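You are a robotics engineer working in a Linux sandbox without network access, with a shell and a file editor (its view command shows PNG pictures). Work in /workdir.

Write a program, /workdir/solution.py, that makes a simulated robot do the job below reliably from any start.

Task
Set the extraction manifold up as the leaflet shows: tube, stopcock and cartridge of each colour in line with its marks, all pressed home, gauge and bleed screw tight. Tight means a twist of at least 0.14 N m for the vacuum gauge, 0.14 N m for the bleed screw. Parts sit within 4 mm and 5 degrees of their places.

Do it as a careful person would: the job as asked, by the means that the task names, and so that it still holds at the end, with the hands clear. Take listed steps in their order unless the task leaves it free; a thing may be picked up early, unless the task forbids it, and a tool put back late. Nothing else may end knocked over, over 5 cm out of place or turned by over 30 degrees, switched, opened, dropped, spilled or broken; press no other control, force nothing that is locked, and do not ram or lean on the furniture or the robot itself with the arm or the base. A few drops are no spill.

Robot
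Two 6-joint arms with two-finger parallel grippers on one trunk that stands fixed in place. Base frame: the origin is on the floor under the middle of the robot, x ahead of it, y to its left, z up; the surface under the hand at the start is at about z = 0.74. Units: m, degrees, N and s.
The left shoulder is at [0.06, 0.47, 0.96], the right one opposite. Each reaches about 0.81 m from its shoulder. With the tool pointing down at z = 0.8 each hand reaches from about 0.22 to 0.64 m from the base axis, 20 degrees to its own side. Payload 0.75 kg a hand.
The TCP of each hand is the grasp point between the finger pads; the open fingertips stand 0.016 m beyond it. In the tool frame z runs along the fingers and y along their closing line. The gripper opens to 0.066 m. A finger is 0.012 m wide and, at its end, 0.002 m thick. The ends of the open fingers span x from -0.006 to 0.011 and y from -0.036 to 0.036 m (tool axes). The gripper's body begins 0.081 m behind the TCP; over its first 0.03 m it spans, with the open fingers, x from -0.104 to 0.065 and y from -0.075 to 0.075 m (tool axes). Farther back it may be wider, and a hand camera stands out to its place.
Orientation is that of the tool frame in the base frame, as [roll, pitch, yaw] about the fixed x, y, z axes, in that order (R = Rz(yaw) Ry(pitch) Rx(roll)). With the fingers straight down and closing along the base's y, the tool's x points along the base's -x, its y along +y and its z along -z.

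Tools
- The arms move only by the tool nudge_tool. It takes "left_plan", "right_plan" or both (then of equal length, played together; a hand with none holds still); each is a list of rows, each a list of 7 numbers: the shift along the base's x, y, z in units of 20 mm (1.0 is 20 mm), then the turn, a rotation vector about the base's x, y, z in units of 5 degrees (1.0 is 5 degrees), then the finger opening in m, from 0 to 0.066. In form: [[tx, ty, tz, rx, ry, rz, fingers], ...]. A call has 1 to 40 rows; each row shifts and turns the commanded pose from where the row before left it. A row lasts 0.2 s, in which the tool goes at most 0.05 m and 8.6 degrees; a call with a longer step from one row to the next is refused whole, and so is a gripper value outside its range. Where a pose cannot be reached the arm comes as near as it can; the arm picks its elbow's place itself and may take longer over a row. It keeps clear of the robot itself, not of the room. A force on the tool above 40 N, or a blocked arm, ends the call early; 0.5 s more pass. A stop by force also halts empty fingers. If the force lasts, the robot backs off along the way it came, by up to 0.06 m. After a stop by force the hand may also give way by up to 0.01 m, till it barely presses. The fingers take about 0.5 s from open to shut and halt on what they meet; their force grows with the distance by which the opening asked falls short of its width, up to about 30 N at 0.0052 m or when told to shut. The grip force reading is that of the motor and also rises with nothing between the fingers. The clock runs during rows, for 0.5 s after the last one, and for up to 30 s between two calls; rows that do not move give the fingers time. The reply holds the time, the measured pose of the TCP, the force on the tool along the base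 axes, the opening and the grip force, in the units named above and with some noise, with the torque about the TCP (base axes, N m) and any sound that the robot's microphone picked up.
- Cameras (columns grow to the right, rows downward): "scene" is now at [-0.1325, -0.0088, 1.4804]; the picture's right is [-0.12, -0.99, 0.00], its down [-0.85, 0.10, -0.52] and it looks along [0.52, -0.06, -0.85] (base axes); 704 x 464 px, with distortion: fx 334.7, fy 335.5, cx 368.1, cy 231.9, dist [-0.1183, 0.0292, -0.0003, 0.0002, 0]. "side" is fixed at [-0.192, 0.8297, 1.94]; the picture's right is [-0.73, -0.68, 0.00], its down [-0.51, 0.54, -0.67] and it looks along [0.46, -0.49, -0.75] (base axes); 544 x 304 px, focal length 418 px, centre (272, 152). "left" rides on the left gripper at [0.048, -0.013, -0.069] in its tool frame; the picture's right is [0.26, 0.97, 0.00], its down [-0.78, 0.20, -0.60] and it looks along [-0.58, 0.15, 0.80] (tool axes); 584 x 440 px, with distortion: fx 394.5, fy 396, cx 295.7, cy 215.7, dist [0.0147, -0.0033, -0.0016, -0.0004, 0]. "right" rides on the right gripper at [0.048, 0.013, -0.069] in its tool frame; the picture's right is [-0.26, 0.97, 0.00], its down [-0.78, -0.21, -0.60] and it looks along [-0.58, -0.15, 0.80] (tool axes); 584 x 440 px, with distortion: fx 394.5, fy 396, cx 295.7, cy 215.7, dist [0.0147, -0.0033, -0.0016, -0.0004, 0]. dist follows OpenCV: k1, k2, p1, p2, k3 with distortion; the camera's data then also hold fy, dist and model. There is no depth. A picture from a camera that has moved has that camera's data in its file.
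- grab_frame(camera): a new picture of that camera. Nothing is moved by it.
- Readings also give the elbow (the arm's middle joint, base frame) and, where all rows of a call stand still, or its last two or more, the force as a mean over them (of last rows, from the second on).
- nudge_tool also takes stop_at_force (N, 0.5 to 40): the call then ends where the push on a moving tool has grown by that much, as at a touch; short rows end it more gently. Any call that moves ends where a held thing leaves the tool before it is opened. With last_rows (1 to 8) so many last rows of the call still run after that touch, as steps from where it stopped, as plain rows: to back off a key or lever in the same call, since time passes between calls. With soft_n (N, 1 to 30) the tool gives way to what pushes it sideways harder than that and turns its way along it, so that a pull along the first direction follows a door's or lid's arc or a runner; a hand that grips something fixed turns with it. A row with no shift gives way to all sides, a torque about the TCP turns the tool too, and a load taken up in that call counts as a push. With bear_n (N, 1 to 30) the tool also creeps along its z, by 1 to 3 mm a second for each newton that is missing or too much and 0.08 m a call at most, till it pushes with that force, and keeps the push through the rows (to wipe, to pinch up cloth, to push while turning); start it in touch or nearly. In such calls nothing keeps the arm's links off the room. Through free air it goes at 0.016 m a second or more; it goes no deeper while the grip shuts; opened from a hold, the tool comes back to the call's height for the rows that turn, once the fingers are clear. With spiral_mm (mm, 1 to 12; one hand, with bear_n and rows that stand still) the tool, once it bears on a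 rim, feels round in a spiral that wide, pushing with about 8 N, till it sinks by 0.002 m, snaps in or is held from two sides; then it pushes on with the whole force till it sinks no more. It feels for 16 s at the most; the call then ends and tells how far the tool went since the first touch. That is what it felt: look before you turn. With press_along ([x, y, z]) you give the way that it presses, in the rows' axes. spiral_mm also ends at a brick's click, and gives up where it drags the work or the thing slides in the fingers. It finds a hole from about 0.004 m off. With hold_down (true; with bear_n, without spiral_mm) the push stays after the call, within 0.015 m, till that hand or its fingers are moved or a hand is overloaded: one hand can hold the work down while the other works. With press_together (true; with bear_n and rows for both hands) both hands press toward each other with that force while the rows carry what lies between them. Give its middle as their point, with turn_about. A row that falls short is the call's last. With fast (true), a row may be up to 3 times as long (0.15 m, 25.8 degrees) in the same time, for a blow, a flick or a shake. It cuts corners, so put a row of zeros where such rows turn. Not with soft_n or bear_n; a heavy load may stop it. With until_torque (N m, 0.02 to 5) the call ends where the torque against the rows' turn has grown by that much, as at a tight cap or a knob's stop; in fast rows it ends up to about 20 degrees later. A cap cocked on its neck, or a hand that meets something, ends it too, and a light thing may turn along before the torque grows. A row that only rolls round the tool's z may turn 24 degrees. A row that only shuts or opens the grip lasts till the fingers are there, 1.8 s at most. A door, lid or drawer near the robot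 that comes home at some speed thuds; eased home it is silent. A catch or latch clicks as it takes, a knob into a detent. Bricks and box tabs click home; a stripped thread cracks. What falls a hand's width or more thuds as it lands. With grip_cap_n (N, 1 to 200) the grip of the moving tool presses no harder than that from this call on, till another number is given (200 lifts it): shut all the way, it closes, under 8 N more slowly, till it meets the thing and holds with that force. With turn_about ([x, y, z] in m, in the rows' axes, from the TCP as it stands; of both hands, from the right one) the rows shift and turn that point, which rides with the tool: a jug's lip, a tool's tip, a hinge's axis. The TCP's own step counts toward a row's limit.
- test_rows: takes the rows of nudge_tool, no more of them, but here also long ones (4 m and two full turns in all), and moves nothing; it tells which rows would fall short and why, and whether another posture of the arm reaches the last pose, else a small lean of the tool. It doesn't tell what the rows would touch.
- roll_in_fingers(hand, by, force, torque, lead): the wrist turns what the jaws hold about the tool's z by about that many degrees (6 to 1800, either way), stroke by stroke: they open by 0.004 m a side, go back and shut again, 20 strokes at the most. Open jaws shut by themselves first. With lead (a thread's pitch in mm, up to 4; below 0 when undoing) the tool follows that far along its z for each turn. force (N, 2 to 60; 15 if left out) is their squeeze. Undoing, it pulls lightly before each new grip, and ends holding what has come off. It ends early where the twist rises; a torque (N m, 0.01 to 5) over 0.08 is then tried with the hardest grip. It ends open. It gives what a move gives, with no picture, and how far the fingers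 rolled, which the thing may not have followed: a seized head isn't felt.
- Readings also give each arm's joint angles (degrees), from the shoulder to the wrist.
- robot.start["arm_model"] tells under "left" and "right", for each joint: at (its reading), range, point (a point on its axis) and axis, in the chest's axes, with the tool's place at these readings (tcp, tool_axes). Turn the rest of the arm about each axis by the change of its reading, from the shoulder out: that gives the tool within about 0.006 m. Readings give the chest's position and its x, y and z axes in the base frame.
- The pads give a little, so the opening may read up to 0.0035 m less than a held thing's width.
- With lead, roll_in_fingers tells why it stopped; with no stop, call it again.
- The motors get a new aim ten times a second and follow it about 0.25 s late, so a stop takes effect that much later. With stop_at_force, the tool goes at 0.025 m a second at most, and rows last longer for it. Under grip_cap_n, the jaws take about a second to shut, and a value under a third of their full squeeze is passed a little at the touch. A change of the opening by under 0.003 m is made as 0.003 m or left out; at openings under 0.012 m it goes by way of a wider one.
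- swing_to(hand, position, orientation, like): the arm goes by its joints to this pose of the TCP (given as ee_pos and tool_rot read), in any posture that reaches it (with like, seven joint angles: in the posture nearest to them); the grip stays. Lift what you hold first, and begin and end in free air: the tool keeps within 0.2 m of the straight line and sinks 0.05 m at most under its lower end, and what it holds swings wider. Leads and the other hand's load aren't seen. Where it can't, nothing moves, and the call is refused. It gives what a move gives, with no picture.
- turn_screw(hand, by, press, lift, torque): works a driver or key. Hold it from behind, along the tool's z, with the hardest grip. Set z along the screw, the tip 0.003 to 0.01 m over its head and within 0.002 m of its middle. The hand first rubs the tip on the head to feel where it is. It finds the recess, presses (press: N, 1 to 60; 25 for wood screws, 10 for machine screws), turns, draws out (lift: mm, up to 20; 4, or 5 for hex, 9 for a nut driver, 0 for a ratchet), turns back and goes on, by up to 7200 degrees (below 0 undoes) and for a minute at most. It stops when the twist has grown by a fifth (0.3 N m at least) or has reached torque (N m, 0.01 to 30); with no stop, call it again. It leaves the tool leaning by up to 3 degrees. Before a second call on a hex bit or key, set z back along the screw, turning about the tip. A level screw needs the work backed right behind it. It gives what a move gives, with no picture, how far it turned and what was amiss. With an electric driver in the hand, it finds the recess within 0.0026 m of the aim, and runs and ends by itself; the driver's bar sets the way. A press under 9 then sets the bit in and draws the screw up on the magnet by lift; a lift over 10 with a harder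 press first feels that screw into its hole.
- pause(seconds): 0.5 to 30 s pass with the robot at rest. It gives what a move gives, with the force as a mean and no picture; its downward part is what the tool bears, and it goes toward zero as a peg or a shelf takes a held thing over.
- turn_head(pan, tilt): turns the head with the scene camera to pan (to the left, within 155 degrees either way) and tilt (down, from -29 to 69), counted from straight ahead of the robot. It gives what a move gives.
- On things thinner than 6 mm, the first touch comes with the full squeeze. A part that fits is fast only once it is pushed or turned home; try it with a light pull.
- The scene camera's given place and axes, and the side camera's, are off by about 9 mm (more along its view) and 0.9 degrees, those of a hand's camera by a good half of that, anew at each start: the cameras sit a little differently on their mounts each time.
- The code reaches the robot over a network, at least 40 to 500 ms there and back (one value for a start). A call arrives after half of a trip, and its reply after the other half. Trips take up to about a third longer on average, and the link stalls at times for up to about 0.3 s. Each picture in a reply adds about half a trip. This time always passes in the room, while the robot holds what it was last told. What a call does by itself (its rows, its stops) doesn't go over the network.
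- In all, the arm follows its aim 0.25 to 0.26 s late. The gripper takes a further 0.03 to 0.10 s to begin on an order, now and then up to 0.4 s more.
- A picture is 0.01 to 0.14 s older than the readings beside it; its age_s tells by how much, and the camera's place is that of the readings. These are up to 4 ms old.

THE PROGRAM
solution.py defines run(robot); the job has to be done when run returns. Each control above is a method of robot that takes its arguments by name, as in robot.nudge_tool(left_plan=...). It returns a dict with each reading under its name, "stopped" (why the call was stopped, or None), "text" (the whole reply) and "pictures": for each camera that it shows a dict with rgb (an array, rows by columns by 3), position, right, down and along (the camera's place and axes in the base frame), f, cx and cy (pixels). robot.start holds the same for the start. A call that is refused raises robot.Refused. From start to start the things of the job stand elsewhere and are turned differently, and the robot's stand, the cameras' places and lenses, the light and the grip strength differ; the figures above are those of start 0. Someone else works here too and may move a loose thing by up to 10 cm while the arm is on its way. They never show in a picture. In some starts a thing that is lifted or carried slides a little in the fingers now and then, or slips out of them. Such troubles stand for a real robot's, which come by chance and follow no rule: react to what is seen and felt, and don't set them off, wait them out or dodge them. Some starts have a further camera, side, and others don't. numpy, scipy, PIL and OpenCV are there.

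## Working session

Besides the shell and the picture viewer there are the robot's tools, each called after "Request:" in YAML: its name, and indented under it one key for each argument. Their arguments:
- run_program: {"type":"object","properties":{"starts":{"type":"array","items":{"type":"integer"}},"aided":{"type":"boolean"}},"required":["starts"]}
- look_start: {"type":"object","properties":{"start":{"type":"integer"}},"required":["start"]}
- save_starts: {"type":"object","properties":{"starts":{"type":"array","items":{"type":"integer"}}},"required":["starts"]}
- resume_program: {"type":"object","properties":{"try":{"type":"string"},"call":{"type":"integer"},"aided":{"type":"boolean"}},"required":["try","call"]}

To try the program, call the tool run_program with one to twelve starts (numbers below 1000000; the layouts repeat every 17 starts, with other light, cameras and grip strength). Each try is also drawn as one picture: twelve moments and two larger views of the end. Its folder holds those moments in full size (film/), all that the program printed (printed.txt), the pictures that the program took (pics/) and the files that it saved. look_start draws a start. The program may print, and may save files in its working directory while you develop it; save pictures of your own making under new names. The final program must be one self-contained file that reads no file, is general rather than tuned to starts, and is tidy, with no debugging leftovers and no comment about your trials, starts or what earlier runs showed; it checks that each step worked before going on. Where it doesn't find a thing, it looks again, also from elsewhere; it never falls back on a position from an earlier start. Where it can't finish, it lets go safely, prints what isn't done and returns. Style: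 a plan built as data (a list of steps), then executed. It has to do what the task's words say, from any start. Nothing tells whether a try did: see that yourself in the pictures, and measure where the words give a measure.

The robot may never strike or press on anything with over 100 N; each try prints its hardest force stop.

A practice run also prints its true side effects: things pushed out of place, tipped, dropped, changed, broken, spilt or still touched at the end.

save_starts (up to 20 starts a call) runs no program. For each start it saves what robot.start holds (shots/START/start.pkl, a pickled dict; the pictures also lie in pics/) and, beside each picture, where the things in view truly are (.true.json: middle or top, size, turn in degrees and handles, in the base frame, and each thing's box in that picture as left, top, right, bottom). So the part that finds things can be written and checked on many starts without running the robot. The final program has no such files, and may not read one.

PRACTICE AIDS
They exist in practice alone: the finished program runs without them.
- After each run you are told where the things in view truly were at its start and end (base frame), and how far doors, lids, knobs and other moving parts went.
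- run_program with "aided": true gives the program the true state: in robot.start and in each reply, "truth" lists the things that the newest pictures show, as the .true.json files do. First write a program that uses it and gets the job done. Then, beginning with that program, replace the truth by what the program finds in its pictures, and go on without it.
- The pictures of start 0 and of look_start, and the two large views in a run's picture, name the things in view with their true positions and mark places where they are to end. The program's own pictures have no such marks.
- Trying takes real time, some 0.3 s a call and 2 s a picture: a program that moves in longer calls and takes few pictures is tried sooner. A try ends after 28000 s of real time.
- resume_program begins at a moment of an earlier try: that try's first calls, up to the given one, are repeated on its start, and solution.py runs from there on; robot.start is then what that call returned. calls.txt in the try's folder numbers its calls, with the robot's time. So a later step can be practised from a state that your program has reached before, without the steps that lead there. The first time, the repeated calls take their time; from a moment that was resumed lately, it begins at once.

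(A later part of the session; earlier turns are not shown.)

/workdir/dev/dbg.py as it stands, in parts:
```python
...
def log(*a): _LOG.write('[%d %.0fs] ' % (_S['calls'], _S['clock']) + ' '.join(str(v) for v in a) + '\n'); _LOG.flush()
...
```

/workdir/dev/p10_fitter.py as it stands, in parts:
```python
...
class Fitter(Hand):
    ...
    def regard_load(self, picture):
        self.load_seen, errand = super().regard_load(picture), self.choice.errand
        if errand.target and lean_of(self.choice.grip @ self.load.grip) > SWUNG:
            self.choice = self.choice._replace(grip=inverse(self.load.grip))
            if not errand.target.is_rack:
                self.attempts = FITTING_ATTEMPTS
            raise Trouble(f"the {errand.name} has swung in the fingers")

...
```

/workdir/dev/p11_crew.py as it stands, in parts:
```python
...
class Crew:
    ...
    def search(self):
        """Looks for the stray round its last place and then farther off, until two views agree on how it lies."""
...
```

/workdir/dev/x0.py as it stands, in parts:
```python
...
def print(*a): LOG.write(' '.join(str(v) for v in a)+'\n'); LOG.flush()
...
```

```bash
cd /workdir/dev; cat p11_crew.py p13_run.py; cat t62.py t116.py
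```

```text
# ----------------------------------------------------------------------------------------------
# The job
# ----------------------------------------------------------------------------------------------

PHASES = (("carrier",), ("tube",), ("lid", "gauge", "bleed screw", "stopcock", "cartridge"))
# How the carrier and the lid are threaded into the tank, one corner first and then along its walls: how far
# that corner keeps from the end and from the side and how high it is over the rim (mm), then roll and pitch.
THREADING = ((8, 5, 12, 12, 3.5), (8, 5, -8, 12, 3.5), (-6, 5, -8, 12, 3.5), (-5, 5, -8, 12, 0),
             (-4, -2, -8, 12, 0), (-3, -1, -10, 0, 0), (0, 0, -18, 0, 0))
CARRIER_DROP = 20 * MM
CRAMPED = 2.5
TRIES, TIME_LIMIT = 12, 5000


def threading(ends, sides):
    """The poses of the carrier or lid on its way in, about the pose in which it meets the rim."""
    corner = np.array([132.5 * ends, 31.5 * sides, 0]) * MM
    return [pose(corner + np.array([-ends * x, -sides * y, z]) * MM,
                 turn(np.radians([-sides * roll, ends * pitch, 0]))) @ pose(-corner)
            for x, y, z, roll, pitch in THREADING]


class Crew:
    """Both hands, of which one works while the other is parked."""

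    def __init__(self, robot):
        self.robot, self.bench = robot, Bench(robot)
        self.hands = [Fitter(robot, side, self.bench) for side in ("left", "right")]
        self.aside, self.mapped = [], False
        # Each new look round starts from another side.
        self.gazes, self.swings = [(0, 45), (8, 49), (-8, 42)], [-15, 75, -35, 35, -75, 15]

    def other(self, hand):
        return self.hands[1 - self.hands.index(hand)]

    @property
    def holder(self):
        return next((hand for hand in self.hands if hand.load), None)

    def engage(self, hand):
        if hand.reply["clock"] > TIME_LIMIT:
            raise Hopeless("it has taken too long")
        self.other(hand).park()
        return hand

    def nearest(self, thing):
        return min(self.hands, key=lambda hand: hand.distance(thing.frame))

    def park(self):
        for hand in self.hands:
            hand.park()

    def find_things(self):
        bench = self.bench
        self.park()
        (pan, tilt), self.gazes = self.gazes[0], self.gazes[1:] + self.gazes[:1]
        self.robot.turn_head(pan=pan, tilt=tilt)
        bench.survey()
        survey = Survey(bench, self.hands)
        sides = {thing: self.nearest(thing) for thing in (bench.lid, bench.carrier, *bench.racks)}
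        for hand in map(self.engage, self.hands):
            for thing in [thing for thing, nearest in sides.items() if nearest is hand]:
                if thing.is_rack:
                    survey.read(hand, thing)
                else:
                    survey.record(hand, thing, hand.seek(thing, ROUGH_LOOK))
            racks = [rack for rack in bench.racks if self.nearest(rack) is hand and rack not in sides]
            survey.circle(hand, min(racks or [bench.carrier, bench.lid], key=lambda thing: hand.distance(thing.frame)))
            with suppress(Lost):
                survey.record(hand, bench.tank, hand.seek(bench.tank))
        self.mapped = True
        for t in bench.things: log(t.name, fmt(t.frame))  #D

    def bring_tank(self, kind):
        """Moves the tank to where the hands reach it for a kind of errand, and for as many as can be after it.
        The carrier or the lid is set aside if it is badly in the way."""
        bench, tank, first = self.bench, self.bench.tank, [kind in phase for phase in PHASES].index(True)
        for _ in range(8):
            errands, stations = errands_for(bench), Stations(bench, self.hands)
            phases = [[errand for kind in phase for errand in errands[kind]] for phase in PHASES[first:]]
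            move = stations.next_move(phases)
            loose = [t for t in (bench.carrier, bench.lid) if t not in tank.stack + self.aside]
            if loose and move.cost > CRAMPED:
                cost, _, thing = min((stations.next_move(phases, t).cost, abs(t.frame[1, 3]), t) for t in loose)
                if cost <= move.cost - 1:
                    self.set_aside(thing)
                    continue
            if not np.isfinite(move.cost):
                raise Trouble("there is no way to bring the tank within reach")
            if move.turned:
                tank.frame = tank.frame @ planar(0, 0, 180)
            if not move.hand:
                return
            log('MOVE', move.hand.side, tuple(move.wall), fmt(move.frames[0]), fmt(move.frames[-1]))  #D
            self.engage(move.hand).shift_tank(tank, move.wall, move.frames)
        raise Trouble("the tank does not get to where the hands reach it")

    def set_aside(self, thing):
        log('ASIDE', thing.name)  #D
        choice = self.choose([Errand(thing.name, thing, None, thing, np.eye(4))])
        self.engage(choice.hand).fetch(choice)
        choice.hand.put_back()
        self.aside.append(thing)
        self.retrieve()

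    def choose(self, errands):
        """The next of the errands, which is the one for the farthest seat, and the best way to do it."""
        shoulder = self.nearest(errands[0].source).linkage.shoulder
        errand = max(errands, key=lambda e: np.linalg.norm((e.target.frame @ e.seat)[:3, 3] - shoulder))
        return min((hand.choose(errand) for hand in self.hands), key=lambda choice: choice.cost)

    def fit(self, kind):
        """Fetches and fits all things of a kind."""
        while True:
            checkpoint(self)  #D
            self.retrieve()
            holder = self.holder
            if not holder:
                errands = errands_for(self.bench)[kind]
                if not errands:
                    return
                choice = self.choose(errands)
                if not np.isfinite(choice.cost):
                    self.bring_tank(kind)
                    choice = self.choose(errands)
                log('=====', choice.errand.name, choice.hand.side, 'cost %.2f' % choice.cost, 'tilt %.0f' % (180 - lean_of(choice.grip)), 'head %.0f' % heading_of(choice.grip), 'turns %.0f %.0f' % (yaw_of(choice.start), yaw_of(choice.seat)))  #D
                holder = self.engage(choice.hand)
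                holder.fetch(choice)
            self.deliver(holder)

    def deliver(self, holder):
        errand = self.engage(holder).choice.errand
        if not errand.target:
            return holder.lay_down()
        cost, seat = holder.best_seat(errand, holder.choice.grip)
        if not np.isfinite(cost) or holder.attempts >= FITTING_ATTEMPTS:
            return holder.put_back()
        holder.attempts += 1
        if errand.part:
            holder.insert(errand.target, seat)
        else:
            self.put_in_tank(holder, self.other(holder))

    def put_in_tank(self, holder, watcher):
        """One hand threads the carrier or the lid into the tank, which it hides from that hand's camera.
        The other hand watches."""
        errand = holder.choice.errand
        thing, tank = errand.source, errand.target

        def at(change):
            return tank.frame @ lift(errand.entry) @ errand.seat @ change @ inverse(holder.load.grip)

        def watch(earlier):
            holder.regard_load(holder.picture())
            seen = None if watcher.parked else watcher.watch(holder, tank, earlier)
            while seen is None:
                view = next(views, None)
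                if view is None:
                    raise Lost(tank)
                watcher.travel(view, within=10 * MM)
                seen = watcher.watch(holder, tank, None)
            return seen

        ways = [threading(*corner) for corner in product((1, -1), repeat=2)]
        way = min(ways, key=lambda poses: holder.stretch(at(poses[0])))
        views = watcher.viewpoints(tank, 0.09, (0.36, 0.4, 0.45), np.vstack([holder.limb(at(step)) for step in way]))
        watcher.opening = WIDEST
        holder.travel(holder.within_reach(at(lift(0.04))))
        seen = watch(None)
        holder.go(at(lift(0.015) @ way[0]), step=15 * MM, within=4 * MM)
        seen = watch(seen)
        holder.go(at(way[0]), step=8 * MM, within=2 * MM)
        holder.glide(*map(at, way[1:]), step=4 * MM, free=False)
        holder.regard_load(holder.picture())
        watcher.watch(holder, tank, seen)
        drop = CARRIER_DROP if thing is self.bench.carrier else 0
        holder.lower(at(lift(drop - errand.entry)))
        height = holder.load_over(tank.frame @ errand.seat)
        if height > 1.5 * drop + 8 * MM or lean_of(holder.tool @ holder.load.grip) > 4:
            raise Trouble(f"the {thing.name} does not go into the tank")
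        if not drop:
            holder.push(holder.tool, 12)
            holder.ease()
        thing.frame = tank.frame @ errand.seat
        tank.carry(thing)
        holder.let_go(holder.width + 6 * MM)
        holder.look(thing, first=True)
        rel('tank', thing.name)  #D

    def screw_in(self, part):
        lid = self.bench.lid
        self.fit(part.kind)
        place = tool_pose(apply(lid.frame @ lid.seat(part), UP * 0.03), 0)
        self.engage(min(self.hands, key=lambda hand: hand.stretch(place))).tighten(lid, part)

    def search(self):
        """Looks for the stray round its last place and then farther off, until two views agree on how it lies."""
        bench, views = self.bench, []
        places = np.array(list(product(np.arange(0.28, 0.74, 0.15), np.arange(-0.6, 0.61, 0.15), [BENCH])))
        places = sorted(places[bench.well_inside(places)], key=lambda place: np.linalg.norm(place - bench.last_seen))
        bench.stray.frame, self.swings = None, self.swings[-2:] + self.swings[:-2]
        for index, (x, y, _) in enumerate([bench.last_seen] * 2 + places):
            place = np.array([x, y, BENCH + 0.04])
            hand = sorted(self.hands, key=lambda hand: hand.distance(pose(place)))[int(index == 1)]
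            if hand.distance(pose(place)) > 0.72:
                continue
            self.engage(hand).opening = WIDEST
            distance = 0.27 if bench.stray.holds else 0.38
            for view in islice(hand.overlooks(place, distance, self.swings), 2 if index else 3):
                hand.travel(view, within=10 * MM)
                views.append(hand.surplus(place))
                for earlier in views[-2:-5:-1]:
                    frame = make_out(bench, [earlier, views[-1]])
                    if frame is not None:
                        log('FOUND', bench.stray.name, fmt(frame), 'lean %.0f' % lean_of(frame), 'centre', apply(frame, bench.stray.model.corners.mean(0))); truth(bench.stray.name)  #D
                        return frame
        raise Hopeless(f"the {bench.stray.name} is nowhere on the bench")

    def retrieve(self):
        """Finds the stray, if there is one. A small part is brought back to its rack, the carrier stood up."""
        bench = self.bench
        for _ in range(6):
            if bench.stray and not self.holder:
                bench.take_in(self.search())
            if not bench.stray:
                return
            checkpoint(self)  #D
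            if not self.holder:
                choice = (rescue if bench.stray.holds else righting)(bench, self.hands)
                log('RESCUE', choice.hand.side, 'cost %.2f' % choice.cost, 'to', choice.errand.target and choice.errand.target.name, fmt(choice.seat), 'grip', fmt(choice.grip), 'tool', fmt(bench.stray.frame @ choice.grip), 'leans %.0f %.0f' % (180 - lean_of(bench.stray.frame @ choice.grip), 180 - lean_of(choice.grip)))  #D
                self.engage(choice.hand).fetch(choice)
            errand = self.holder.choice.errand
            self.deliver(self.holder)
            if errand.target and errand.part in errand.target.holds:
                bench.lose(errand.target, errand.part, (errand.target.frame @ errand.seat)[:3, 3])
        raise Hopeless(f"the {bench.stray.name} cannot be put in order")

    def find_again(self, thing):
        """Looks for a thing that is not in its place, first with the scene camera and then from close by."""
        self.park()
        self.bench.locate(thing)
        free = [hand for hand in self.hands if not hand.load or hand.choice.errand.part]
        try:
            self.engage(min(free, key=lambda hand: hand.distance(thing.frame))).inspect(thing)
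        except Lost:
            if self.holder or thing.stack not in ([self.bench.carrier], [self.bench.lid]):
                raise
            self.bench.lose(thing, None, thing.frame[:3, 3])

    def get_clear(self):
        for hand in self.hands:
            if not hand.parked and hand.tool[2, 3] < BENCH + 0.25:
                hand.rise()

    def recover(self, trouble):
        """Gets the hands clear after some trouble, and finds again what was lost."""
        self.get_clear()
        if self.mapped and isinstance(trouble, Lost) and trouble.thing is not self.bench.stray:
            self.find_again(trouble.thing.stack[-1])
        if self.holder and self.holder.choice.errand.target is self.holder.choice.errand.source:
            self.holder.put_back()
        self.retrieve()

    def persist(self, step, *arguments):
        """Does a step; after any trouble it puts things in order and takes the step up again."""
        trouble = None
        for _ in range(TRIES):
            try:
                if trouble:
                    self.recover(trouble)
                return step(self, *arguments)
            except (Trouble, ValueError, self.robot.Refused) as met:
                trouble = met
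                print(f"Trying again: {trouble}")
        raise Hopeless(trouble)

    def give_up(self):
        """Sets down whatever is held, and takes the hands away."""
        for way in (Fitter.put_back, Fitter.lay_down, Fitter.lay_down):
            with suppress(Exception):
                self.get_clear()
                if self.holder:
                    way(self.holder)
        with suppress(Exception):
            self.get_clear()
            self.park()


PLAN = [
    ("find the things", Crew.find_things),
    ("bring the tank within reach for the carrier", Crew.bring_tank, "carrier"),
    ("set the carrier into the tank", Crew.fit, "carrier"),
    ("bring the tank within reach for the tubes", Crew.bring_tank, "tube"),
    ("put the tubes into the carrier", Crew.fit, "tube"),
    ("bring the tank within reach for the lid and its parts", Crew.bring_tank, "lid"),
    ("put the lid on", Crew.fit, "lid"),
    ("screw the gauge in", Crew.screw_in, GAUGE),
    ("screw the bleed screw in", Crew.screw_in, BLEED),
    ("press the stopcocks home", Crew.fit, "stopcock"),
    ("press the cartridges home", Crew.fit, "cartridge"),
    ("take the hands away", Crew.park),
]
def run(robot):
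    crew = Crew(robot)
    for index, (words, step, *arguments) in enumerate(PLAN):
        try:
            crew.persist(step, *arguments)
        except Exception as reason:
            crew.give_up()
            print(f"Giving up: {reason}. Not done:", "; ".join(words for words, *_ in PLAN[index:-1]))
            return
        print(f"Done: {words}")
from t61 import *
Hand.calibrate=lambda s,d:None
class Rb: start=pickle.load(open('/workdir/shots/0/start.pkl','rb'))
s=int(sys.argv[1]); crew=Crew(Rb); b=crew.bench; b.ground=cv2.erode(M[s][0],np.ones((5,5)))
for t,f in zip([b.tank,b.carrier,b.lid,*b.racks,b.leaflet],M[s][1]): t.frame=f.copy()
S=Stations(b,crew.hands); E=errands_for(b)
room=S.stands.room(b.ground & ~footprints(b.racks+[b.leaflet]) | footprints([b.tank]))
for k,es in E.items():
    for e in es:
        c=e.effort(crew.hands,S.stands)+np.where(room>0,0,np.inf); h=crew.nearest(e.source)
        st=e.source.frame@e.start
        fs=[]
        for g,a in grips_for(k):
            s0=planar(*st[:2,3],h.bearing(st[:3,3]),st[2,3]) if HANDLING[k].headings is None else st
            fs.append((round(float(h.stretch(lift(.04)@s0@g)),3),round(180-lean_of(g))))
        print(e.name,'feasible',np.isfinite(c).sum(),'min %.2f'%c.min(),sorted(fs)[:3])
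tot=S._cost([e for k in PHASES[2] for e in E[k]],room)+np.where(room>-.015,0,np.inf)
print(np.isfinite(tot).sum()); 
for i in np.argsort(tot.ravel())[:8]: f=S.frame(i); print(f[:2,3].round(3),round(yaw_of(f)),tot.flat[i].round(2),room.flat[i].round(3))
for idx in range(3):
    gone=[e.source for ph in PHASES[:idx] for k in ph for e in E[k] if not e.part]
    ob=[t for t in b.things if t not in b.tank.stack and t not in gone]
    room=S.stands.room(b.ground & ~footprints(ob) | footprints([b.tank]))
    tot=S._cost([e for k in PHASES[idx] for e in E[k]],room)+np.where(room>-.015,0,np.inf)
    print('phase',idx,np.isfinite(tot).sum(),'here room',room.flat[S.here[0]].round(3),[(tuple(S.frame(i)[:2,3].round(2).tolist()),round(yaw_of(S.frame(i))),float(tot.flat[i].round(2)),float(room.flat[i].round(3))) for i in np.argsort(tot.ravel())[:4]])
import re,glob,collections,numpy as np
R=collections.defaultdict(list)
for f in sorted(glob.glob('/workdir/runs/05[238]_*/log.txt')):
    ls=open(f).read().split('\n'); head=None
    for i,l in enumerate(ls):
        m=re.search(r'===== (\S+) stopcock.*tilt (\d+) head (\S+)',l)
        if m: head=int(float(m.group(3))); tilt=int(m.group(2)); col=m.group(1)
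        m=re.search(r'CHECK lid stopcock \(.*\|\S+ \S+ (\S+)\) s(\S+)',l)
        if m:
            t=re.search(r'yaw (\S+)',ls[i+1]); R[head].append((float(m.group(1)),float(t.group(1)) if t else np.nan,tilt,f[14:26],col))
for h,v in sorted(R.items()):
    a=np.array([x[:2] for x in v]); d=a[:,0]-a[:,1]
    print(h,len(v),'est mean %.1f sd %.1f max %.1f'%(a[:,0].mean(),a[:,0].std(),abs(a[:,0]).max()),'true sd %.1f max %.0f'%(np.nanstd(a[:,1]),np.nanmax(abs(a[:,1]))),'err %.1f +- %.1f'%(np.nanmean(d),np.nanstd(d)), collections.Counter(x[2] for x in v))
    for x in v:
        if abs(x[0])>3 or abs(x[1])>3: print('   ',x)
```

```bash
cd /workdir/dev; grep -n "class Fit" -A75 p3_vision.py; sed -n 90,175p p9_plan.py
```

```text
155:class Fit:
156-    """The pose of a model that best explains the edges in a picture with other things in it.
157-
158-    The pose may leave the guess by about slack = (mm along x, y, z, degrees about x, y, z), about the
159-    pivot and in the room's axes or in given ones of the model. Edges are searched for within fewer and
160-    fewer pixels.
161-    """
162-
163-    def __init__(self, picture, model, others, guess, slack, pivot=(0, 0, 0), searches=(24, 8, 4), axes=None):
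164-        self.guess, self.pivot = guess, np.asarray(pivot, float)
165-        axes = guess[:3, :3].T if axes is None else axes
166-        root = np.kron(np.eye(2), axes) / np.r_[np.array(slack[:3]) * MM, np.radians(slack[3:])]
167-        self.stiffness = root @ root.T
168-        self.change = np.zeros(6)
169-        for search in searches:
170-            self.matches = Matches(picture, model, self.frame, others, search)
171-            if search > 6 and self.matches.steps.any():
172-                self._vote(search)
173-            for tolerance in np.geomspace(1.0 + search / 6, 0.7 + search / 16, 4):
174-                self._improve(tolerance)
175-        self._judge()
176-
177-    def moved(self, change):
178-        rotation = turn(change[3:])
179-        return self.guess @ pose(self.pivot + change[:3] - rotation @ self.pivot, rotation)
180-
181-    @property
182-    def frame(self):
183-        return self.moved(self.change)
184-
185-    def _linearise(self):
186-        shifts = self.matches.predict(self.frame)
187-        moved = [self.matches.predict(self.moved(self.change + 1e-6 * axis)) for axis in np.eye(6)]
188-        return shifts, (np.column_stack(moved) - shifts[:, None]) / 1e-6
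189-
190-    def _nearest(self, shifts, tolerance):
191-        """For each edge, how far the likeliest step lies from it, and how good that step is."""
192-        errors = shifts[:, None] - self.matches.shifts
193-        best = np.argmax(self.matches.steps / (1 + (errors / (2 * tolerance)) ** 2), 1)[:, None]
194-        return np.take_along_axis(errors, best, 1)[:, 0], np.take_along_axis(self.matches.steps, best, 1)[:, 0]
195-
196-    def _vote(self, search):
197-        """Draws poses from handfuls of steps and takes the one that the most telling edges agree with."""
198-        slopes, steps, trust = self._linearise()[1], self.matches.steps, self.matches.trust
199-        spread = np.linalg.inv(slopes.T @ (slopes * trust[:, None]) / 4 + self.stiffness)
200-        say = np.sqrt(((slopes @ spread) * slopes).sum(1)) * trust
201-        chances = (steps ** 2 * say[:, None]).ravel()
202-        drawn = np.random.default_rng(0).choice(chances.size, (1500, 8), p=chances / chances.sum())
203-        chosen, shifts = slopes[drawn // steps.shape[1]], self.matches.shifts.ravel()[drawn][..., None]
204-        across = chosen.transpose(0, 2, 1) / 2
205-        changes = np.linalg.solve(across @ chosen + self.stiffness,
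206-                                  across @ shifts - (self.stiffness @ self.change)[:, None])[..., 0]
207-        changes[0] = 0
208-        width = 0.8 + search / 16
209-        near = cv2.GaussianBlur(steps, (0, 0), width, sigmaY=0.01, borderType=cv2.BORDER_CONSTANT) * 2.5 * width
210-        near = np.pad(np.minimum(near, steps.max(1, keepdims=True)), ((0, 0), (1, 1)))
211-        columns = np.rint(changes @ slopes.T).astype(int).clip(-search - 1, search + 1) + search + 1
212-        strain = (((self.change + changes) @ self.stiffness) * (self.change + changes)).sum(1)
213-        votes = near[np.arange(len(say)), columns] @ say / say.sum()
214-        self.change = self.change + changes[np.argmax(votes - 0.004 * strain)]
215-
216-    def _improve(self, tolerance):
217-        shifts, slopes = self._linearise()
218-        errors, quality = self._nearest(shifts, tolerance)
219-        weights = quality * self.matches.trust / (1 + (errors / tolerance) ** 2) ** 2 / (2 * tolerance) ** 2
220-        self.information = slopes.T @ (slopes * weights[:, None]) + self.stiffness
221-        self.change = self.change - np.linalg.solve(
222-            self.information, slopes.T @ (weights * errors) + self.stiffness @ self.change)
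223-
224-    def _judge(self):
225-        """support is the share of the expected edges that are where the model puts them, weakest the
226-        same for the direction with the least of it, and doubt how far the pivot may be off."""
227-        shifts, slopes = self._linearise()
228-        errors, quality = self._nearest(shifts, 1.0)
229-        trust = self.matches.trust
230-        agreed = trust * (np.abs(errors) < 1.5) * (quality > 0.12)
            middle = cos * self.x + sin * self.y
            spread = half[0] * np.abs(np.cos(skew)) + half[1] * np.abs(np.sin(skew))
            gap = np.maximum(gap, np.maximum(along.min(-1) - middle, middle - along.max(-1)) - spread)
        return gap

    def room(self, free):
        """How far the tank at each stand is from the nearest place on the map that is not free."""
        distances = cv2.distanceTransform(np.pad(free, 1), cv2.DIST_L2, 5)[1:-1, 1:-1]
        distances = (distances - cv2.distanceTransform(1 - free, cv2.DIST_L2, 5)) * MAP_CELL
        least = np.inf
        for point in product(np.linspace(-0.14, 0.14, 13), (-0.039, 0, 0.039)):
            cells = [np.rint((v - corner) / MAP_CELL).astype(int).clip(0, count - 1)
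                     for v, corner, count in zip(self.place(point), MAP_CENTRE - MAP_REACH, free.shape)]
            least = np.minimum(least, distances[cells[0], cells[1]])
        return least


def footprints(things, margin=0.0):
    """The cells of the map that the things stand on."""
    covered = np.zeros(np.rint(2 * MAP_REACH / MAP_CELL).astype(int), np.uint8)
    for thing in things:
        cells = (apply(thing.frame, thing.outline(margin))[:, :2] - MAP_CENTRE + MAP_REACH) / MAP_CELL
        cv2.fillConvexPoly(covered, np.rint(cells[:, ::-1] * 16).astype(np.int32), 1, shift=4)
    return covered


def free_spots(bench, hand, grip):
    """Rated places at the side of the bench where a hand can set the carrier or the lid down, the best first."""
    xs, ys = np.arange(0.2, 0.62, 0.02), np.sign(hand.linkage.shoulder[1]) * np.arange(0.1, 0.66, 0.02)
    yaws = np.arange(0, 360, 15)
    stands = Stands(xs[:, None], ys, yaws[:, None, None], STRETCH - 0.04)
    room = stands.room(bench.ground & ~footprints(bench.things))
    inner = np.minimum(*[np.abs(stands.place((x, 0))[1]) for x in (-0.15, 0.15)])
    costs = stands.strain(hand, lift(0.04), grip, most_roll=100) + np.where(room > 0.025, 0.1 * np.abs(ys), np.inf)
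    costs = costs + 0.3 * ramp(room, 0.07, 0.025) ** 2 + ramp(inner, 0.24, 0)
    order = np.unravel_index(np.argsort(costs, None)[:np.isfinite(costs).sum()], costs.shape)
    return [(costs[k, i, j], planar(xs[i], ys[j], yaws[k], BENCH)) for k, i, j in zip(*order)]


def lying_spots(bench, hand, kind):
    """Rated poses on the bench, as flat as may be, in which a hand can leave the part that it holds; the best first."""
    (model, grip, *_), spots = hand.load, []
    for place, tilt in product(bench.open_places(), (-45, -30, 0, 30, 45)):
        rest = tool_pose((0, 0, 0), hand.bearing(place), tilt) @ grip
        x, y, _ = place - apply(rest, model.corners.mean(0))
        rest = pose((x, y, BENCH - lowest(model, rest))) @ rest
        cost = hand.cost_at(rest @ inverse(grip), opening_for(kind), least=-3 * MM)
        spots.append((cost + abs(rest[2, 2]) + abs(hand.distance(rest) - 0.45), rest))
    return sorted((spot for spot in spots if np.isfinite(spot[0])), key=lambda spot: spot[0])


class Errand(namedtuple("Errand", "kind source part target seat")):
    """A thing or a part of one (then source is its rack) that goes to a seat, given in the target's axes."""

    @property
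    def name(self):
        return f"{self.part.colour} {self.kind}" if self.kind in BANDS else self.kind

    @property
    def start(self):
        """Where it is, in its source's axes."""
        return self.source.seat(self.part) if self.part else np.eye(4)

    @property
    def entry(self):
        """How high over its seat it meets the mouth."""
        return self.target.size[2] * MM - self.seat[2, 3] if self.target.is_rack else HANDLING[self.kind].entry * MM

    def effort(self, hands, stands):
        """What the errand costs, at best, with the tank at each stand."""
        handling, best = HANDLING[self.kind], np.inf
        is_round, over = handling.headings is None, lift(self.entry + HOVER + STACKING[self.target.name]) @ self.seat
        start, points = self.source.frame @ self.start, hand_points(handling.opening * MM)
        for hand, (grip, awkward) in product(hands, grips_for(self.kind)):
            fetch = np.inf
            for swing in (-90, -45, 0, 45, 90) if is_round else (0,):
                faced = planar(*start[:2, 3], hand.bearing(start[:3, 3]) + swing, start[2, 3])
                tool = (faced if is_round else start) @ grip
                cost = max(hand.strain(tool), hand.strain(lift(0.04) @ tool))
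                if np.isfinite(cost):
                    for size in TANK_BULK.get(self.kind, ()):
                        cost = cost + 2 * ramp(stands.apart(tool, points, size), 0.02, -0.03) ** 2
                    fetch = np.minimum(fetch, cost)
            if np.isfinite(fetch).any():
                best = np.minimum(best, fetch + awkward + stands.strain(hand, over, grip, is_round))
        if self.part in (GAUGE, BLEED):
```

```bash
cd /workdir/dev; cat t117.py | head -40; cat dbg.py | head -80; cat b.sh
```

```text
import re,glob,numpy as np
rows=[]
for f in sorted(glob.glob('/workdir/runs/05[238]_*/log.txt')):
    kind=None
    for l in open(f):
        m=re.search(r'===== \S+ (\S+) ',l)
        if m: kind=m.group(1)
        m=re.search(r'fit p(\d+) glance<snap_in\S* s([\d.]+) w([\d.]+) d([\d.]+) n(\d+) ch \[(.*?)\] \[(.*?)\]',l)
        if m:
            s,w,d=map(float,m.group(2,3,4)); ch=np.array(m.group(6).split(),float); r=np.array(m.group(7).split(),float)
            snd=(w>0.1 and d<3) if s>0.6 and np.linalg.norm(ch)<(6 if s>0.75 else 2) else (s>0.45 and w>0.25 and d<2.5)
            rows.append((kind,snd,s,w,abs(r[2]),f[14:26],m.group(1)))
for k in ('stopcock','cartridge'):
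    v=[r for r in rows if r[0]==k]; print(k,len(v),'unsound',sum(not r[1] for r in v),'yaw ch pct',np.percentile([r[4] for r in v],[50,90,99,100]))
    print([r[2:] for r in v if not r[1]][:20])
import pickle as _pk, time as _time, os as _os, sys as _sys
np.set_printoptions(precision=3, suppress=True, linewidth=200)
Cylinder.through = 0
_LOG = open('log.txt', 'w'); _REC = []; _S = {'n': 0, 'calls': 0, 'clock': 0.0, 'grabs': 0}
def log(*a): _LOG.write('[%d %.0fs] ' % (_S['calls'], _S['clock']) + ' '.join(str(v) for v in a) + '\n'); _LOG.flush()
def rec(tag, r): _REC.append((tag, r))
def save(): _pk.dump(_REC, open('log.pkl', 'wb'))
def fmt(f): return '(%.1f %.1f %.1f|%.1f %.1f %.1f)' % (*f[:3, 3] * 1e3, *np.degrees(turn_vector(f[:3, :3])))
def _who():
    f, o = _sys._getframe(2), []
    while f and len(o) < 4:
        if f.f_code.co_name[0] not in '<_' and f.f_code.co_name not in ('send', 'glide', 'reach', 'run', 'fit_at'): o.append(f.f_code.co_name)
        f = f.f_back
    return '<'.join(o)
_fit0 = Fit.__init__
def _fit(self, picture, model, others, guess, *a, **k):
    _fit0(self, picture, model, others, guess, *a, **k)
    if not hasattr(picture, 'n'): _S['n'] += 1; picture.n = _S['n']; picture.drawn = []
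    m = self.matches; who = _who()
    if 'make_out' in who: return
    log('   fit p%d %s s%.2f w%.2f d%.2f n%d ch' % (picture.n, who, self.support, self.weakest, self.doubt * 1e3, m.count), (self.change[:3] * 1e3).round(1), np.degrees(self.change[3:]).round(1))
    if 'read_rack' not in who and 'make_out' not in who: _REC.append(dict(n=picture.n, k=_S['grabs'] - 1, call=_S['calls'], who=who, frame=picture.frame.copy(), bench=picture.bench, model=model, others=others, guess=guess, a=a, kw=k, result=self.frame, truth=_S.get('last', {}).get('truth')))
    if 'read_rack' in who and self.support < 0.75: return
    e, q = self._nearest(m.predict(self.frame), 1.0)
    picture.drawn.append((picture.project(apply(self.frame, m.points)), e, q))
    im = np.clip(picture.colours * picture.bench * (170 / picture.bench.mean()), 0, 255).astype('uint8')
    for px, e, q in picture.drawn:
        for p, ee, qq in zip(px, e, q):
            cv2.circle(im, tuple(int(v) for v in np.clip(p, -99, 999) * 16), 12, (0, 255, 0) if abs(ee) < 1.5 and qq > 0.12 else (255, 0, 0) if qq > 0.12 else (0, 200, 255), -1, cv2.LINE_AA, 4)
    im = np.ascontiguousarray(im[::-1, ::-1, ::-1]); cv2.putText(im, 'p%d c%d %s' % (picture.n, _S['calls'], who), (4, 14), 0, 0.42, (0, 255, 255), 1, cv2.LINE_AA)
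    cv2.imwrite('p%03d.jpg' % picture.n, im, [1, 88])
Fit.__init__ = _fit
class Spy:
    def __init__(self, robot): self._r = robot
    def __getattr__(self, name):
        f = getattr(self._r, name)
        if name in ('start', 'Refused'): return f
        def call(*a, **k):
            plan = next((x for x in k if x.endswith('_plan')), None); left = _S.get('drop')
            if plan and left is not None and plan[:-5] == _S['dropper'] and k[plan][0][6] == 0:
                rows = k[plan]; _S['drop'] -= len(rows)
                if _S['drop'] < 0:
                    _S['drop'] = None; wide = min(_S['held'] + 0.012, 0.066)
                    f(**{plan: rows[:left] + [[*w[:6], wide] for w in rows[left:left + 2]][:40 - left]}); _S['calls'] += 1
                    r = dict(f(**{plan: [[0.0] * 7]}), stopped='forced drop'); _S['calls'] += 1; _S['last'] = r; log('FORCED DROP')
                    return r
            r = f(*a, **k); _S['calls'] += 1; _S['clock'] = r.get('clock', _S['clock']); _S['last'] = r
            _S['grabs'] += name == 'grab_frame'
            if name == 'grab_frame' and 'heard' in r['text']: log('GRAB HEARD', [l for l in r['text'].split('\n') if 'heard' in l])
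            if name != 'grab_frame':
                h = 'left' if 'left_plan' in k or k.get('hand') == 'left' else 'right'; rows = k.get(h + '_plan', [])
                o = {x: v for x, v in k.items() if not x.endswith('plan')}
                extra = [l[:150] for l in dict.fromkeys(r['text'].split('\n')) if not l.startswith(('left_', 'right_', 'clock', 'chest', 'head', 'left joints', 'right joints', 'stops so far'))]
                log('   ', name[:5], h[0], len(rows), _who(), o or '', 'F', np.array(r[h + '_contact_force']), 'w%.1f' % (r[h + '_grip_width'] * 1e3), 'z%.1f' % (r[h + '_ee_pos'][2] * 1e3), *extra)
            return r
        return call
_glide0 = Arm.glide
def _glide(self, *t, **k):
    r = _glide0(self, *t, **k); e = self.tool[:3, 3] - t[-1][:3, 3]
    log('      miss', (e * 1e3).round(1), np.degrees(turn_vector(self.tool[:3, :3] @ t[-1][:3, :3].T)).round(1), *(('sag', np.degrees(self.sag).round(2), 'play', np.degrees(self.play).round(2)) if _S.get('kf') else ()))
    return r
Arm.glide = _glide
def truth(*names):
    for t in _S['last'].get('truth', []):
        if any(n.replace(' tube', ' collection').replace('black ', '').replace('brass ', '').replace(' cartridge', ' ') in t['name'] and n.split()[-1] in t['name'] for n in names): log('   TRUE', t['name'], *[t.get(k) for k in ('centre', 'yaw', 'tilt', 'foot_top_z')])

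def rel(a, b):
    b = b.replace(' tube', ' collection')
    T = [[t for t in _S['last'].get('truth', []) if n in t['name']] for n in (a, b)]
    if T[0] and T[1]:
        p, q = T[0][0], T[1][0]; f = planar(*p['centre'][:2], p['yaw'], BENCH)
        log('   TRUE', b, 'in', a, (apply(inverse(f), q['centre']) * 1e3).round(1), 'yaw', wrap(q['yaw'] - p['yaw']), 'tilts', p.get('tilt'), q.get('tilt'), 'foot', q['foot_top_z'], 'base', p['centre'], p['yaw'])
    else: log('   TRUE unseen', a, b)

DROPS = {}
def random_drops(robot, n, kinds):
    g = np.random.default_rng(int(abs(robot.start['left_ee_pos'][0] * 1e4 + robot.start['right_ee_pos'][1] * 3e5)))
    for kind in g.choice(kinds, n, replace=n > len(kinds)):
        DROPS.setdefault(g.choice(COLOURS) + ' ' + kind if kind in BANDS else str(kind), []).append(int(g.integers(4, 27)))
    log('DROPS', DROPS)
#!/bin/bash
# [D='{"red tube":[12]}'] [X='3,["tube","lid"]'] [K='{"red tube":5}'] [F='{"red tube":3,"red tube/rack":2}'] [T=tries] b.sh [last step] [run call] -> dev solution.py
cd /workdir/dev; R=None; [ -n "$2" ] && R="'$(ls -d /workdir/runs/$2*/ | tail -1)ck$3.pkl'"
echo "RESUME, LAST, TRIES = $R, ${1:-99}, ${T:-12}; DROPS.update(${D:-}); KNOCK.update(${K:-}); FAIL.update(${F:-}); WATCH = ${WD:-3600}; RANDOM = ${X:-None}" > /tmp/cfg.py
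./mk.sh p1_base.py p2_solids.py p3_vision.py p4_things.py p5_arm.py p6_bench.py p7_hand.py p8_racks.py p9_plan.py p10_fitter.py p12_strays.py p11_crew.py dbg.py /tmp/cfg.py drun.py
```

```bash
cd /workdir/dev; cat > t118.py <<'E'
import re,glob,numpy as np,collections
n=collections.Counter(); out=[]
for f in sorted(glob.glob('/workdir/runs/05[2378]_*/log.txt')):
    kind=None; G=collections.OrderedDict()
    for l in open(f):
        m=re.search(r'===== (?:\S+ )?(\S+) (?:left|right)',l)
        if m: kind=m.group(1)
        m=re.search(r'fit p(\d+) regard_load(\S*) s([\d.]+) w([\d.]+) d([\d.]+) n(\d+) ch \[(.*?)\] \[(.*?)\]',l)
        if m: G.setdefault((int(m.group(1)),kind,m.group(2)),[]).append((float(m.group(3)),float(m.group(4)),m.group(7).split(),m.group(8).split()))
    for (p,kind,who),v in G.items():
        n[kind,len(v)>1]+=1
        if len(v)>1:
            a=max(range(2),key=lambda i:v[i][0]+0.1*(i==0)); b=max(range(2),key=lambda i:v[i][0]+0.5*v[i][1]+0.1*(i==0))
            if a!=b: out.append((kind,f[14:26],p,who[:22],v[:2]))
print(n); print(collections.Counter(o[0] for o in out))
for o in out:
    if o[0]=='stopcock': print(o[1:4],*['s%.2f w%.2f %s|%s'%(s,w,' '.join(c),' '.join(r)) for s,w,c,r in o[4]],sep='  ')
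E
python t118.py | cut -c1-200 | head -50
```

```text
Counter({('tube', False): 938, ('cartridge', False): 708, ('stopcock', False): 672, ('gauge', False): 236, ('stopcock', True): 205, ('cartridge', True): 181, ('carrier', False): 150, ('lid', False): 1
Counter({'cartridge': 42, 'tube': 14, 'screw': 12, 'gauge': 8, 'stopcock': 6, 'carrier': 3, 'lid': 1})
('052_start86/', 192, '<glance<snap_in<insert')  s0.40 w0.24 0.4 -0. 0.4|-0.4 0. 0.3  s0.51 w0.20 0.3 -1.4 2.7|1.4 0.1 -1.
('053_start101', 159, '<glance<look<line_up')  s0.60 w0.21 -0.8 -0.4 -1.|0.9 0.6 1.7  s0.67 w0.31 -1. 0.7 -2.6|1.1 0.7 3.3
('053_start101', 163, '<glance<snap_in<insert')  s0.65 w0.19 -0.8 -0.5 -0.9|0.8 0.4 0.6  s0.72 w0.31 -0.9 0.6 -2.4|1.1 0.5 3.3
('058_start105', 226, '<regard_load<glance<sn')  s0.59 w0.17 -0.2 -0.6 -0.6|0.1 0.2 0.9  s0.66 w0.23 -0.4 -0.1 -1.5|0.2 0.2 3.9
('058_start108', 188, '<regard_load<glance<sn')  s0.62 w0.23 -0.8 0.7 0.3|-0.9 -0.7 3.4  s0.72 w0.55 -0.8 0.4 0.3|-3.1 -1.4 3.8
('058_start109', 180, '<regard_load<glance<sn')  s0.55 w0.36 0.6 0.6 1.3|-0. 0.1 -2.1  s0.65 w0.50 0.7 -0.7 2.8|1. 0.4 -2.1
```

```bash
cd /workdir/runs; for a in "058_start105 226" "053_start101 159" "058_start109 180"; do set -- $a; n=$(grep -n "fit p$2 " $1/log.txt | head -1 | cut -d: -f1); sed -n "$((n-22)),$((n+34))p" $1/log.txt | grep -E "regard_load|TRUE|CHECK|load|over|PUSH" | cut -c1-150 | sed 's/regard_load<[a-z_<]*/RL/'; echo; done
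```

```text
[652 1558s]    fit p223 RL s0.68 w0.42 d1.47 n67 ch [-0.3 -0.5 -1. ] [1.2 0.5 3.3]
[654 1560s]    fit p224 RL s0.69 w0.47 d1.48 n67 ch [-0.3 -0.4 -1.1] [1.  0.4 3.3]
[654 1560s] over (0, 0) (-0.5 -0.7 12.1|0.0 -0.2 -0.0)
[654 1560s]    TRUE red stopcock in lid [-73.9  -5.6 138. ] yaw 0.0 tilts 0 1 foot [0.86, 0.896] base [0.342, -0.059, 0.832] -92.0
[656 1562s]    fit p225 RL s0.60 w0.19 d1.54 n63 ch [-0.1 -0.7 -0.6] [0.3 0.4 0.8]
[656 1562s]    fit p225 RL s0.65 w0.26 d2.70 n67 ch [-0.3 -0.2 -1.5] [1.  0.7 3.4]
[656 1562s]    fit p225 RL s0.43 w0.12 d3.99 n60 ch [ 0.  -0.5 -1.1] [-3.6 -1.8  3.9]
[656 1562s]    fit p225 RL s0.43 w0.03 d2.92 n79 ch [-0.6  0.4 -2.6] [3.7 1.6 2.1]
[656 1562s]    fit p225 RL s0.13 w0.08 d4.22 n33 ch [ 0.   0.3 -0.2] [-0.9 -0.5  1.8]
[656 1562s]    fit p225 RL s0.27 w0.07 d1.50 n66 ch [-0.   0.5  0.2] [ 1.3  0.8 -0.6]
[656 1562s]    fit p225 RL s0.31 w0.09 d4.56 n56 ch [ 1.7 -2.3  5.3] [2.3 0.9 3. ]
[656 1562s]    fit p225 RL s0.21 w0.08 d2.27 n71 ch [-0.2  0.1 -6.4] [ 1.5  0.7 -0.8]
[656 1562s] load (-0.3 -1.1 2.5|-0.9 -0.4 -2.4) slid (0.2 -0.9 -1.0|0.3 0.4 1.0)
[656 1562s]    TRUE red stopcock in lid [-73.9  -4.3 128. ] yaw -1.0 tilts 0 1 foot [0.85, 0.886] base [0.342, -0.06, 0.832] -91.0
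[657 1565s] PUSH 10 False
[658 1565s]    fit p226 RL s0.59 w0.17 d1.58 n64 ch [-0.2 -0.6 -0.6] [0.1 0.2 0.9]
[658 1565s]    fit p226 RL s0.66 w0.23 d2.64 n68 ch [-0.4 -0.1 -1.5] [0.2 0.2 3.9]
[658 1565s]    fit p226 RL s0.49 w0.17 d4.10 n62 ch [ 0.  -0.4 -1.1] [-3.1 -1.6  4.2]
[658 1565s]    fit p226 RL s0.44 w0.03 d2.58 n82 ch [-0.5  0.2 -2.3] [4.2 1.9 2.8]
[658 1565s]    fit p226 RL s0.19 w0.02 d4.49 n31 ch [ 0.2 -0.9 -0.7] [-0.1 -0.  -0.3]
[658 1565s]    fit p226 RL s0.18 w0.02 d1.65 n73 ch [-0.1  0.3  0.1] [-0.   0.1  0.3]
[658 1565s]    fit p226 RL s0.41 w0.22 d4.15 n51 ch [ 1.8 -2.9  5.2] [4.  1.8 3.8]
[658 1565s]    fit p226 RL s0.21 w0.10 d1.92 n70 ch [-0.5  0.7 -2.5] [1.3 0.7 0.3]
[658 1565s] load (-0.7 -0.6 2.3|-0.4 -0.1 0.3) slid (0.3 -0.9 -0.9|0.0 0.2 1.0)
[658 1565s]    TRUE red stopcock in lid [-74.   -3.3 128. ] yaw 2.0 tilts 0 1 foot [0.85, 0.886] base [0.342, -0.06, 0.832] -91.0
[659 1568s] PUSH 16 True
[660 1569s]    TRUE red stopcock in lid [-73.9  -4.3 127. ] yaw 3.0 tilts 0 0 foot [0.849, 0.885] base [0.342, -0.06, 0.832] -91.0
[663 1572s] CHECK lid stopcock (-0.5 0.0 0.1|0.1 -0.3 2.8) s0.80
[663 1572s]    TRUE red stopcock in lid [-73.9  -4.3 127. ] yaw 3.0 tilts 0 0 foot [0.849, 0.885] base [0.342, -0.06, 0.832] -91.0

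[461 1033s] CHECK stopcock rack stopcock (0.1 -0.1 0.4|0.4 -0.2 -0.5) s0.85
[468 1042s]    fit p156 RL s0.67 w0.55 d1.60 n61 ch [-0.8  0.  -0.2] [0.6 0.2 0.7]
[470 1047s]    fit p157 RL s0.66 w0.50 d1.46 n60 ch [-0.8 -0.3 -1.3] [1.4 0.6 3.7]
[472 1050s]    fit p158 RL s0.68 w0.48 d1.53 n60 ch [-0.9 -0.3 -1.2] [1.4 0.5 3.7]
[474 1051s]    fit p159 RL s0.60 w0.21 d1.61 n57 ch [-0.8 -0.4 -1. ] [0.9 0.6 1.7]
[474 1051s]    fit p159 RL s0.67 w0.31 d2.53 n55 ch [-1.   0.7 -2.6] [1.1 0.7 3.3]
[477 1054s]    fit p160 RL s0.66 w0.43 d1.52 n59 ch [-0.9 -0.3 -1.3] [1.2 0.5 3.8]
[479 1056s]    fit p161 RL s0.72 w0.50 d1.52 n60 ch [-0.8 -0.3 -1.3] [1.2 0.5 3.7]
[479 1056s] over (0, 0) (-0.2 -0.5 11.2|-0.1 0.1 -0.0)
[479 1056s]    TRUE yellow stopcock in lid [-40.8  -5.8 138. ] yaw 0.0 tilts 0 1 foot [0.86, 0.896] base [0.351, -0.023, 0.832] -84.0
[481 1058s]    fit p162 RL s0.60 w0.27 d1.57 n57 ch [-0.7 -0.6 -0.9] [0.7 0.5 0.4]
[481 1058s]    fit p162 RL s0.66 w0.31 d2.76 n60 ch [-0.9  0.7 -2.6] [1.5 0.8 3.2]
[481 1058s] load (0.4 -0.9 2.1|-0.6 -0.4 -3.8) slid (-0.5 0.8 -1.3|0.6 0.4 0.2)
[481 1058s]    TRUE yellow stopcock in lid [-39.7  -4.9 128. ] yaw 0.0 tilts 0 0 foot [0.85, 0.886] base [0.35, -0.023, 0.832] -84.0
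[482 1060s] PUSH 10 False
[483 1060s]    fit p163 RL s0.65 w0.19 d1.54 n60 ch [-0.8 -0.5 -0.9] [0.8 0.4 0.6]
[483 1060s]    fit p163 RL s0.72 w0.31 d2.97 n55 ch [-0.9  0.6 -2.4] [1.1 0.5 3.3]
[483 1060s] load (-0.1 -0.5 2.0|0.2 -0.1 0.3) slid (-0.5 0.9 -1.3|0.7 0.3 0.4)
[483 1060s]    TRUE yellow stopcock in lid [-39.7  -4.9 128. ] yaw 4.0 tilts 0 0 foot [0.85, 0.886] base [0.35, -0.023, 0.832] -84.0
[484 1062s] PUSH 16 True
[485 1063s]    TRUE yellow stopcock in lid [-39.7  -4.9 127. ] yaw 4.0 tilts 0 0 foot [0.849, 0.885] base [0.35, -0.023, 0.832] -84.0

[522 1289s]    fit p176 RL s0.70 w0.58 d1.12 n78 ch [0.8 0.3 0.5] [ 0.7  0.3 -1.4]
[524 1291s]    fit p177 RL s0.70 w0.54 d1.10 n77 ch [0.8 0.2 0.5] [ 0.5  0.4 -1.5]
[524 1291s] over (0, 0) (0.0 -0.6 11.1|-0.0 0.2 0.0)
[524 1291s]    TRUE green stopcock in lid [ -5.9  -5.1 138. ] yaw 0.0 tilts 0 1 foot [0.86, 0.896] base [0.419, 0.001, 0.832] -81.0
[526 1294s]    fit p178 RL s0.63 w0.41 d1.16 n79 ch [0.8 0.2 0.5] [ 0.5  0.4 -1.2]
[526 1294s] load (0.1 0.4 1.2|-0.2 -0.2 0.0) slid (-0.3 0.3 1.0|0.5 0.6 -1.1)
[526 1294s]    TRUE green stopcock in lid [ -5.9  -5.1 128. ] yaw 0.0 tilts 0 1 foot [0.85, 0.886] base [0.419, 0.001, 0.832] -81.0
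[527 1297s] PUSH 10 False
[528 1297s]    fit p179 RL s0.65 w0.53 d1.15 n81 ch [0.8 0.2 0.9] [ 0.1  0.4 -2.4]
[528 1297s] load (-0.3 0.5 1.0|-0.1 0.1 -1.1) slid (-0.2 0.0 1.4|0.1 0.6 -2.2)
[528 1297s]    TRUE green stopcock in lid [ -5.9  -5.1 128. ] yaw -2.0 tilts 0 1 foot [0.85, 0.886] base [0.419, 0.001, 0.832] -81.0
[529 1300s] PUSH 16 False
[530 1300s]    fit p180 RL s0.55 w0.36 d1.46 n79 ch [0.6 0.6 1.3] [-0.   0.1 -2.1]
[530 1300s]    fit p180 RL s0.65 w0.50 d1.70 n83 ch [ 0.7 -0.7  2.8] [ 1.   0.4 -2.1]
[530 1300s] load (-0.1 -0.2 1.8|1.1 0.2 0.5) slid (-0.3 -0.4 3.3|1.0 0.7 -1.9)
[530 1300s]    TRUE green stopcock in lid [ -5.9  -5.1 128. ] yaw 0.0 tilts 0 0 foot [0.85, 0.886] base [0.419, 0.001, 0.832] -81.0
[531 1302s] PUSH 21 False
[532 1302s]    fit p181 RL s0.18 w0.03 d1.76 n69 ch [-0.1  0.   0.4] [-0.  -0.1  0.7]
[532 1302s]    fit p181 RL s0.65 w0.36 d1.14 n80 ch [0.1 0.5 6.6] [ 2.6  0.7 -0.1]
[532 1302s] SLIDE RL (0.1 0.5 6.6|2.6 0.7 -0.1) s0.65
[532 1302s] load (0.4 0.3 0.5|2.1 0.1 -0.4) slid (-0.4 1.1 9.8|3.6 1.3 -2.1)
[532 1302s]    TRUE green stopcock in lid [ -5.9  -5.1 128. ] yaw -1.0 tilts 0 3 foot [0.849, 0.886] base [0.419, 0.001, 0.832] -81.0
[533 1305s] PUSH 26 False
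[534 1305s]    fit p182 RL s0.61 w0.40 d1.10 n79 ch [-0.   0.1  0.3] [0.4 0.1 0.1]
[534 1305s]    fit p182 RL s0.61 w0.31 d1.27 n77 ch [-0.1  0.3  0.3] [1.2 0.3 0.2]
[534 1305s] load (0.3 0.2 0.6|0.6 0.1 -0.0) slid (-0.4 1.3 10.1|4.1 1.4 -2.0)
[534 1305s]    TRUE green stopcock in lid [ -5.7  -4.2 128. ] yaw 0.0 tilts 0 1 foot [0.85, 0.886] base [0.418, 0.001, 0.832] -81.0
[535 1307s]    TRUE green stopcock in lid [ -5.7  -4.2 128. ] yaw 0.0 tilts 0 1 foot [0.85, 0.886] base [0.418, 0.001, 0.832] -81.0
[538 1310s] CHECK lid stopcock (-0.1 0.4 1.3|-0.5 0.1 -0.4) s0.88
[538 1310s]    TRUE green stopcock in lid [ -5.7  -4.2 128. ] yaw 0.0 tilts 0 0 foot [0.85, 0.886] base [0.418, 0.001, 0.832] -81.0
```

```bash
cd /workdir/dev; cat fl.py; sed -n 1,30p t115.py; ls /workdir/runs/058_start105 | grep -v jpg | head -30
```

```text
# loader for fits.pkl: L=Run('030_start0'); L.fits ; L.picture(rec)
from dv import *
import re
G={'__name__':'sol'}
load('p1_base.py','p2_solids.py','p3_vision.py','p4_things.py','p5_arm.py','p6_bench.py','p7_hand.py','p8_racks.py','p9_plan.py','p10_fitter.py','p11_crew.py','p12_strays.py',g=G)
G.update(log=lambda *a:None, fmt=lambda f:'', rel=lambda *a:None, truth=lambda *a:None, checkpoint=lambda c:None)
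globals().update({k:v for k,v in G.items() if not k.startswith('__')})
class U(pickle.Unpickler):
    def persistent_load(self,p): return None if p=='robot' else G[p]
class Run:
    def __init__(s,n):
        s.d=rundir(n); s.fits=U(open(s.d+'/fits.pkl','rb')).load()
        s.files=sorted([f for f in glob.glob(s.d+'/pics/*.png') if '/000_' not in f],key=lambda f:int(re.search(r'(\d+)_[^/]*$',f).group(1)))
    def by(s,n): return [r for r in s.fits if r['n']==n]
    def data(s,k):
        f=s.files[k]; d=json.load(open(f[:-4]+'.json')); d['rgb']=np.array(Image.open(f).convert('RGB')); return d
    def raw(s,n): return s.data(s.by(n)[0]['k'])['rgb'][::-1,::-1]
    def picture(s,r): return Picture(s.data(r['k']),r['frame'],r['bench'])
    def ck(s,c): return U(open(s.d+'/ck%d.pkl'%c,'rb')).load()[0]
def draw(pic,model,frame,box,sc=4,gamma=0.7):
    """raw crop (unflipped box x0,y0,x1,y1 in flipped coordinates) with all model edge points"""
    im=np.clip(pic.colours*pic.bench*(170/pic.bench.mean()),0,255); im=(255*(im/255)**gamma).astype('uint8')[::-1,::-1]
    x0,y0,x1,y1=box; im=np.ascontiguousarray(cv2.resize(im[y0:y1,x0:x1],None,fx=sc,fy=sc,interpolation=cv2.INTER_CUBIC))
    if model is not None:
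        px=pic.size-1-pic.project(apply(frame,model.edges(apply(inverse(frame),pic.eye))[0]))
        for p in px: cv2.circle(im,tuple(int(v) for v in ((p-(x0,y0)+0.5)*sc-0.5)*16),22,(0,255,255),-1,cv2.LINE_AA,4)
    return im
def around(pic,model,frame,m=14):
    px=pic.size-1-pic.project(apply(frame,model.corners)); lo=np.maximum(px.min(0)-m,0).astype(int); hi=np.minimum(px.max(0)+m,pic.size).astype(int)
    return (*lo,*hi)
Cylinder.through=0
from fl import *
L=Run('058_start113'); last=None
for r in L.fits:
    if r['n']<0 or not r['truth']: continue
    t=[t for t in r['truth'] if t['name']=='purple stopcock']
    if t and t[0]['yaw']!=last: last=t[0]['yaw']; print(r['n'],r['call'],r['who'],t[0]['yaw'],t[0]['centre'])
out=[]
for n in (176,177,178,179,180,181,183,186,201,207):
    rs=L.by(n); r=[x for x in rs if 'stance' in x['who'] or 'regard' in x['who']] ; pic=L.picture(rs[0])
    m=Model(part_solids(Part('stopcock','purple')))
    if n in (201,207):
        lid=[x for x in rs if 'find' in x['who'] or 'glance<check' in x['who']][0]['result']; fr=lid@seat_for(Part('stopcock','purple'))
    elif r: fr=r[0]['result']
    else: fr=[x for x in L.by(176) if 'stance' in x['who']][0]['result']
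    c=(pic.size-1-pic.project(apply(fr,np.array([0,0,0.02])))).astype(int); x0,y0=np.clip(c-60,0,pic.size-120)
    out.append(draw(pic,None,fr,(x0,y0,x0+120,y0+120),2))
Image.fromarray(np.vstack([np.hstack(out[:5]),np.hstack(out[5:])])).save('/tmp/a.png')
calls.txt
ck0.pkl
ck123.pkl
ck149.pkl
ck175.pkl
ck199.pkl
ck223.pkl
ck247.pkl
ck262.pkl
ck290.pkl
ck291.pkl
ck310.pkl
ck323.pkl
ck341.pkl
ck350.pkl
ck355.pkl
ck37.pkl
ck377.pkl
ck441.pkl
ck467.pkl
ck522.pkl
ck553.pkl
ck639.pkl
ck664.pkl
ck688.pkl
ck71.pkl
ck715.pkl
ck740.pkl
ck742.pkl
ck743.pkl
```

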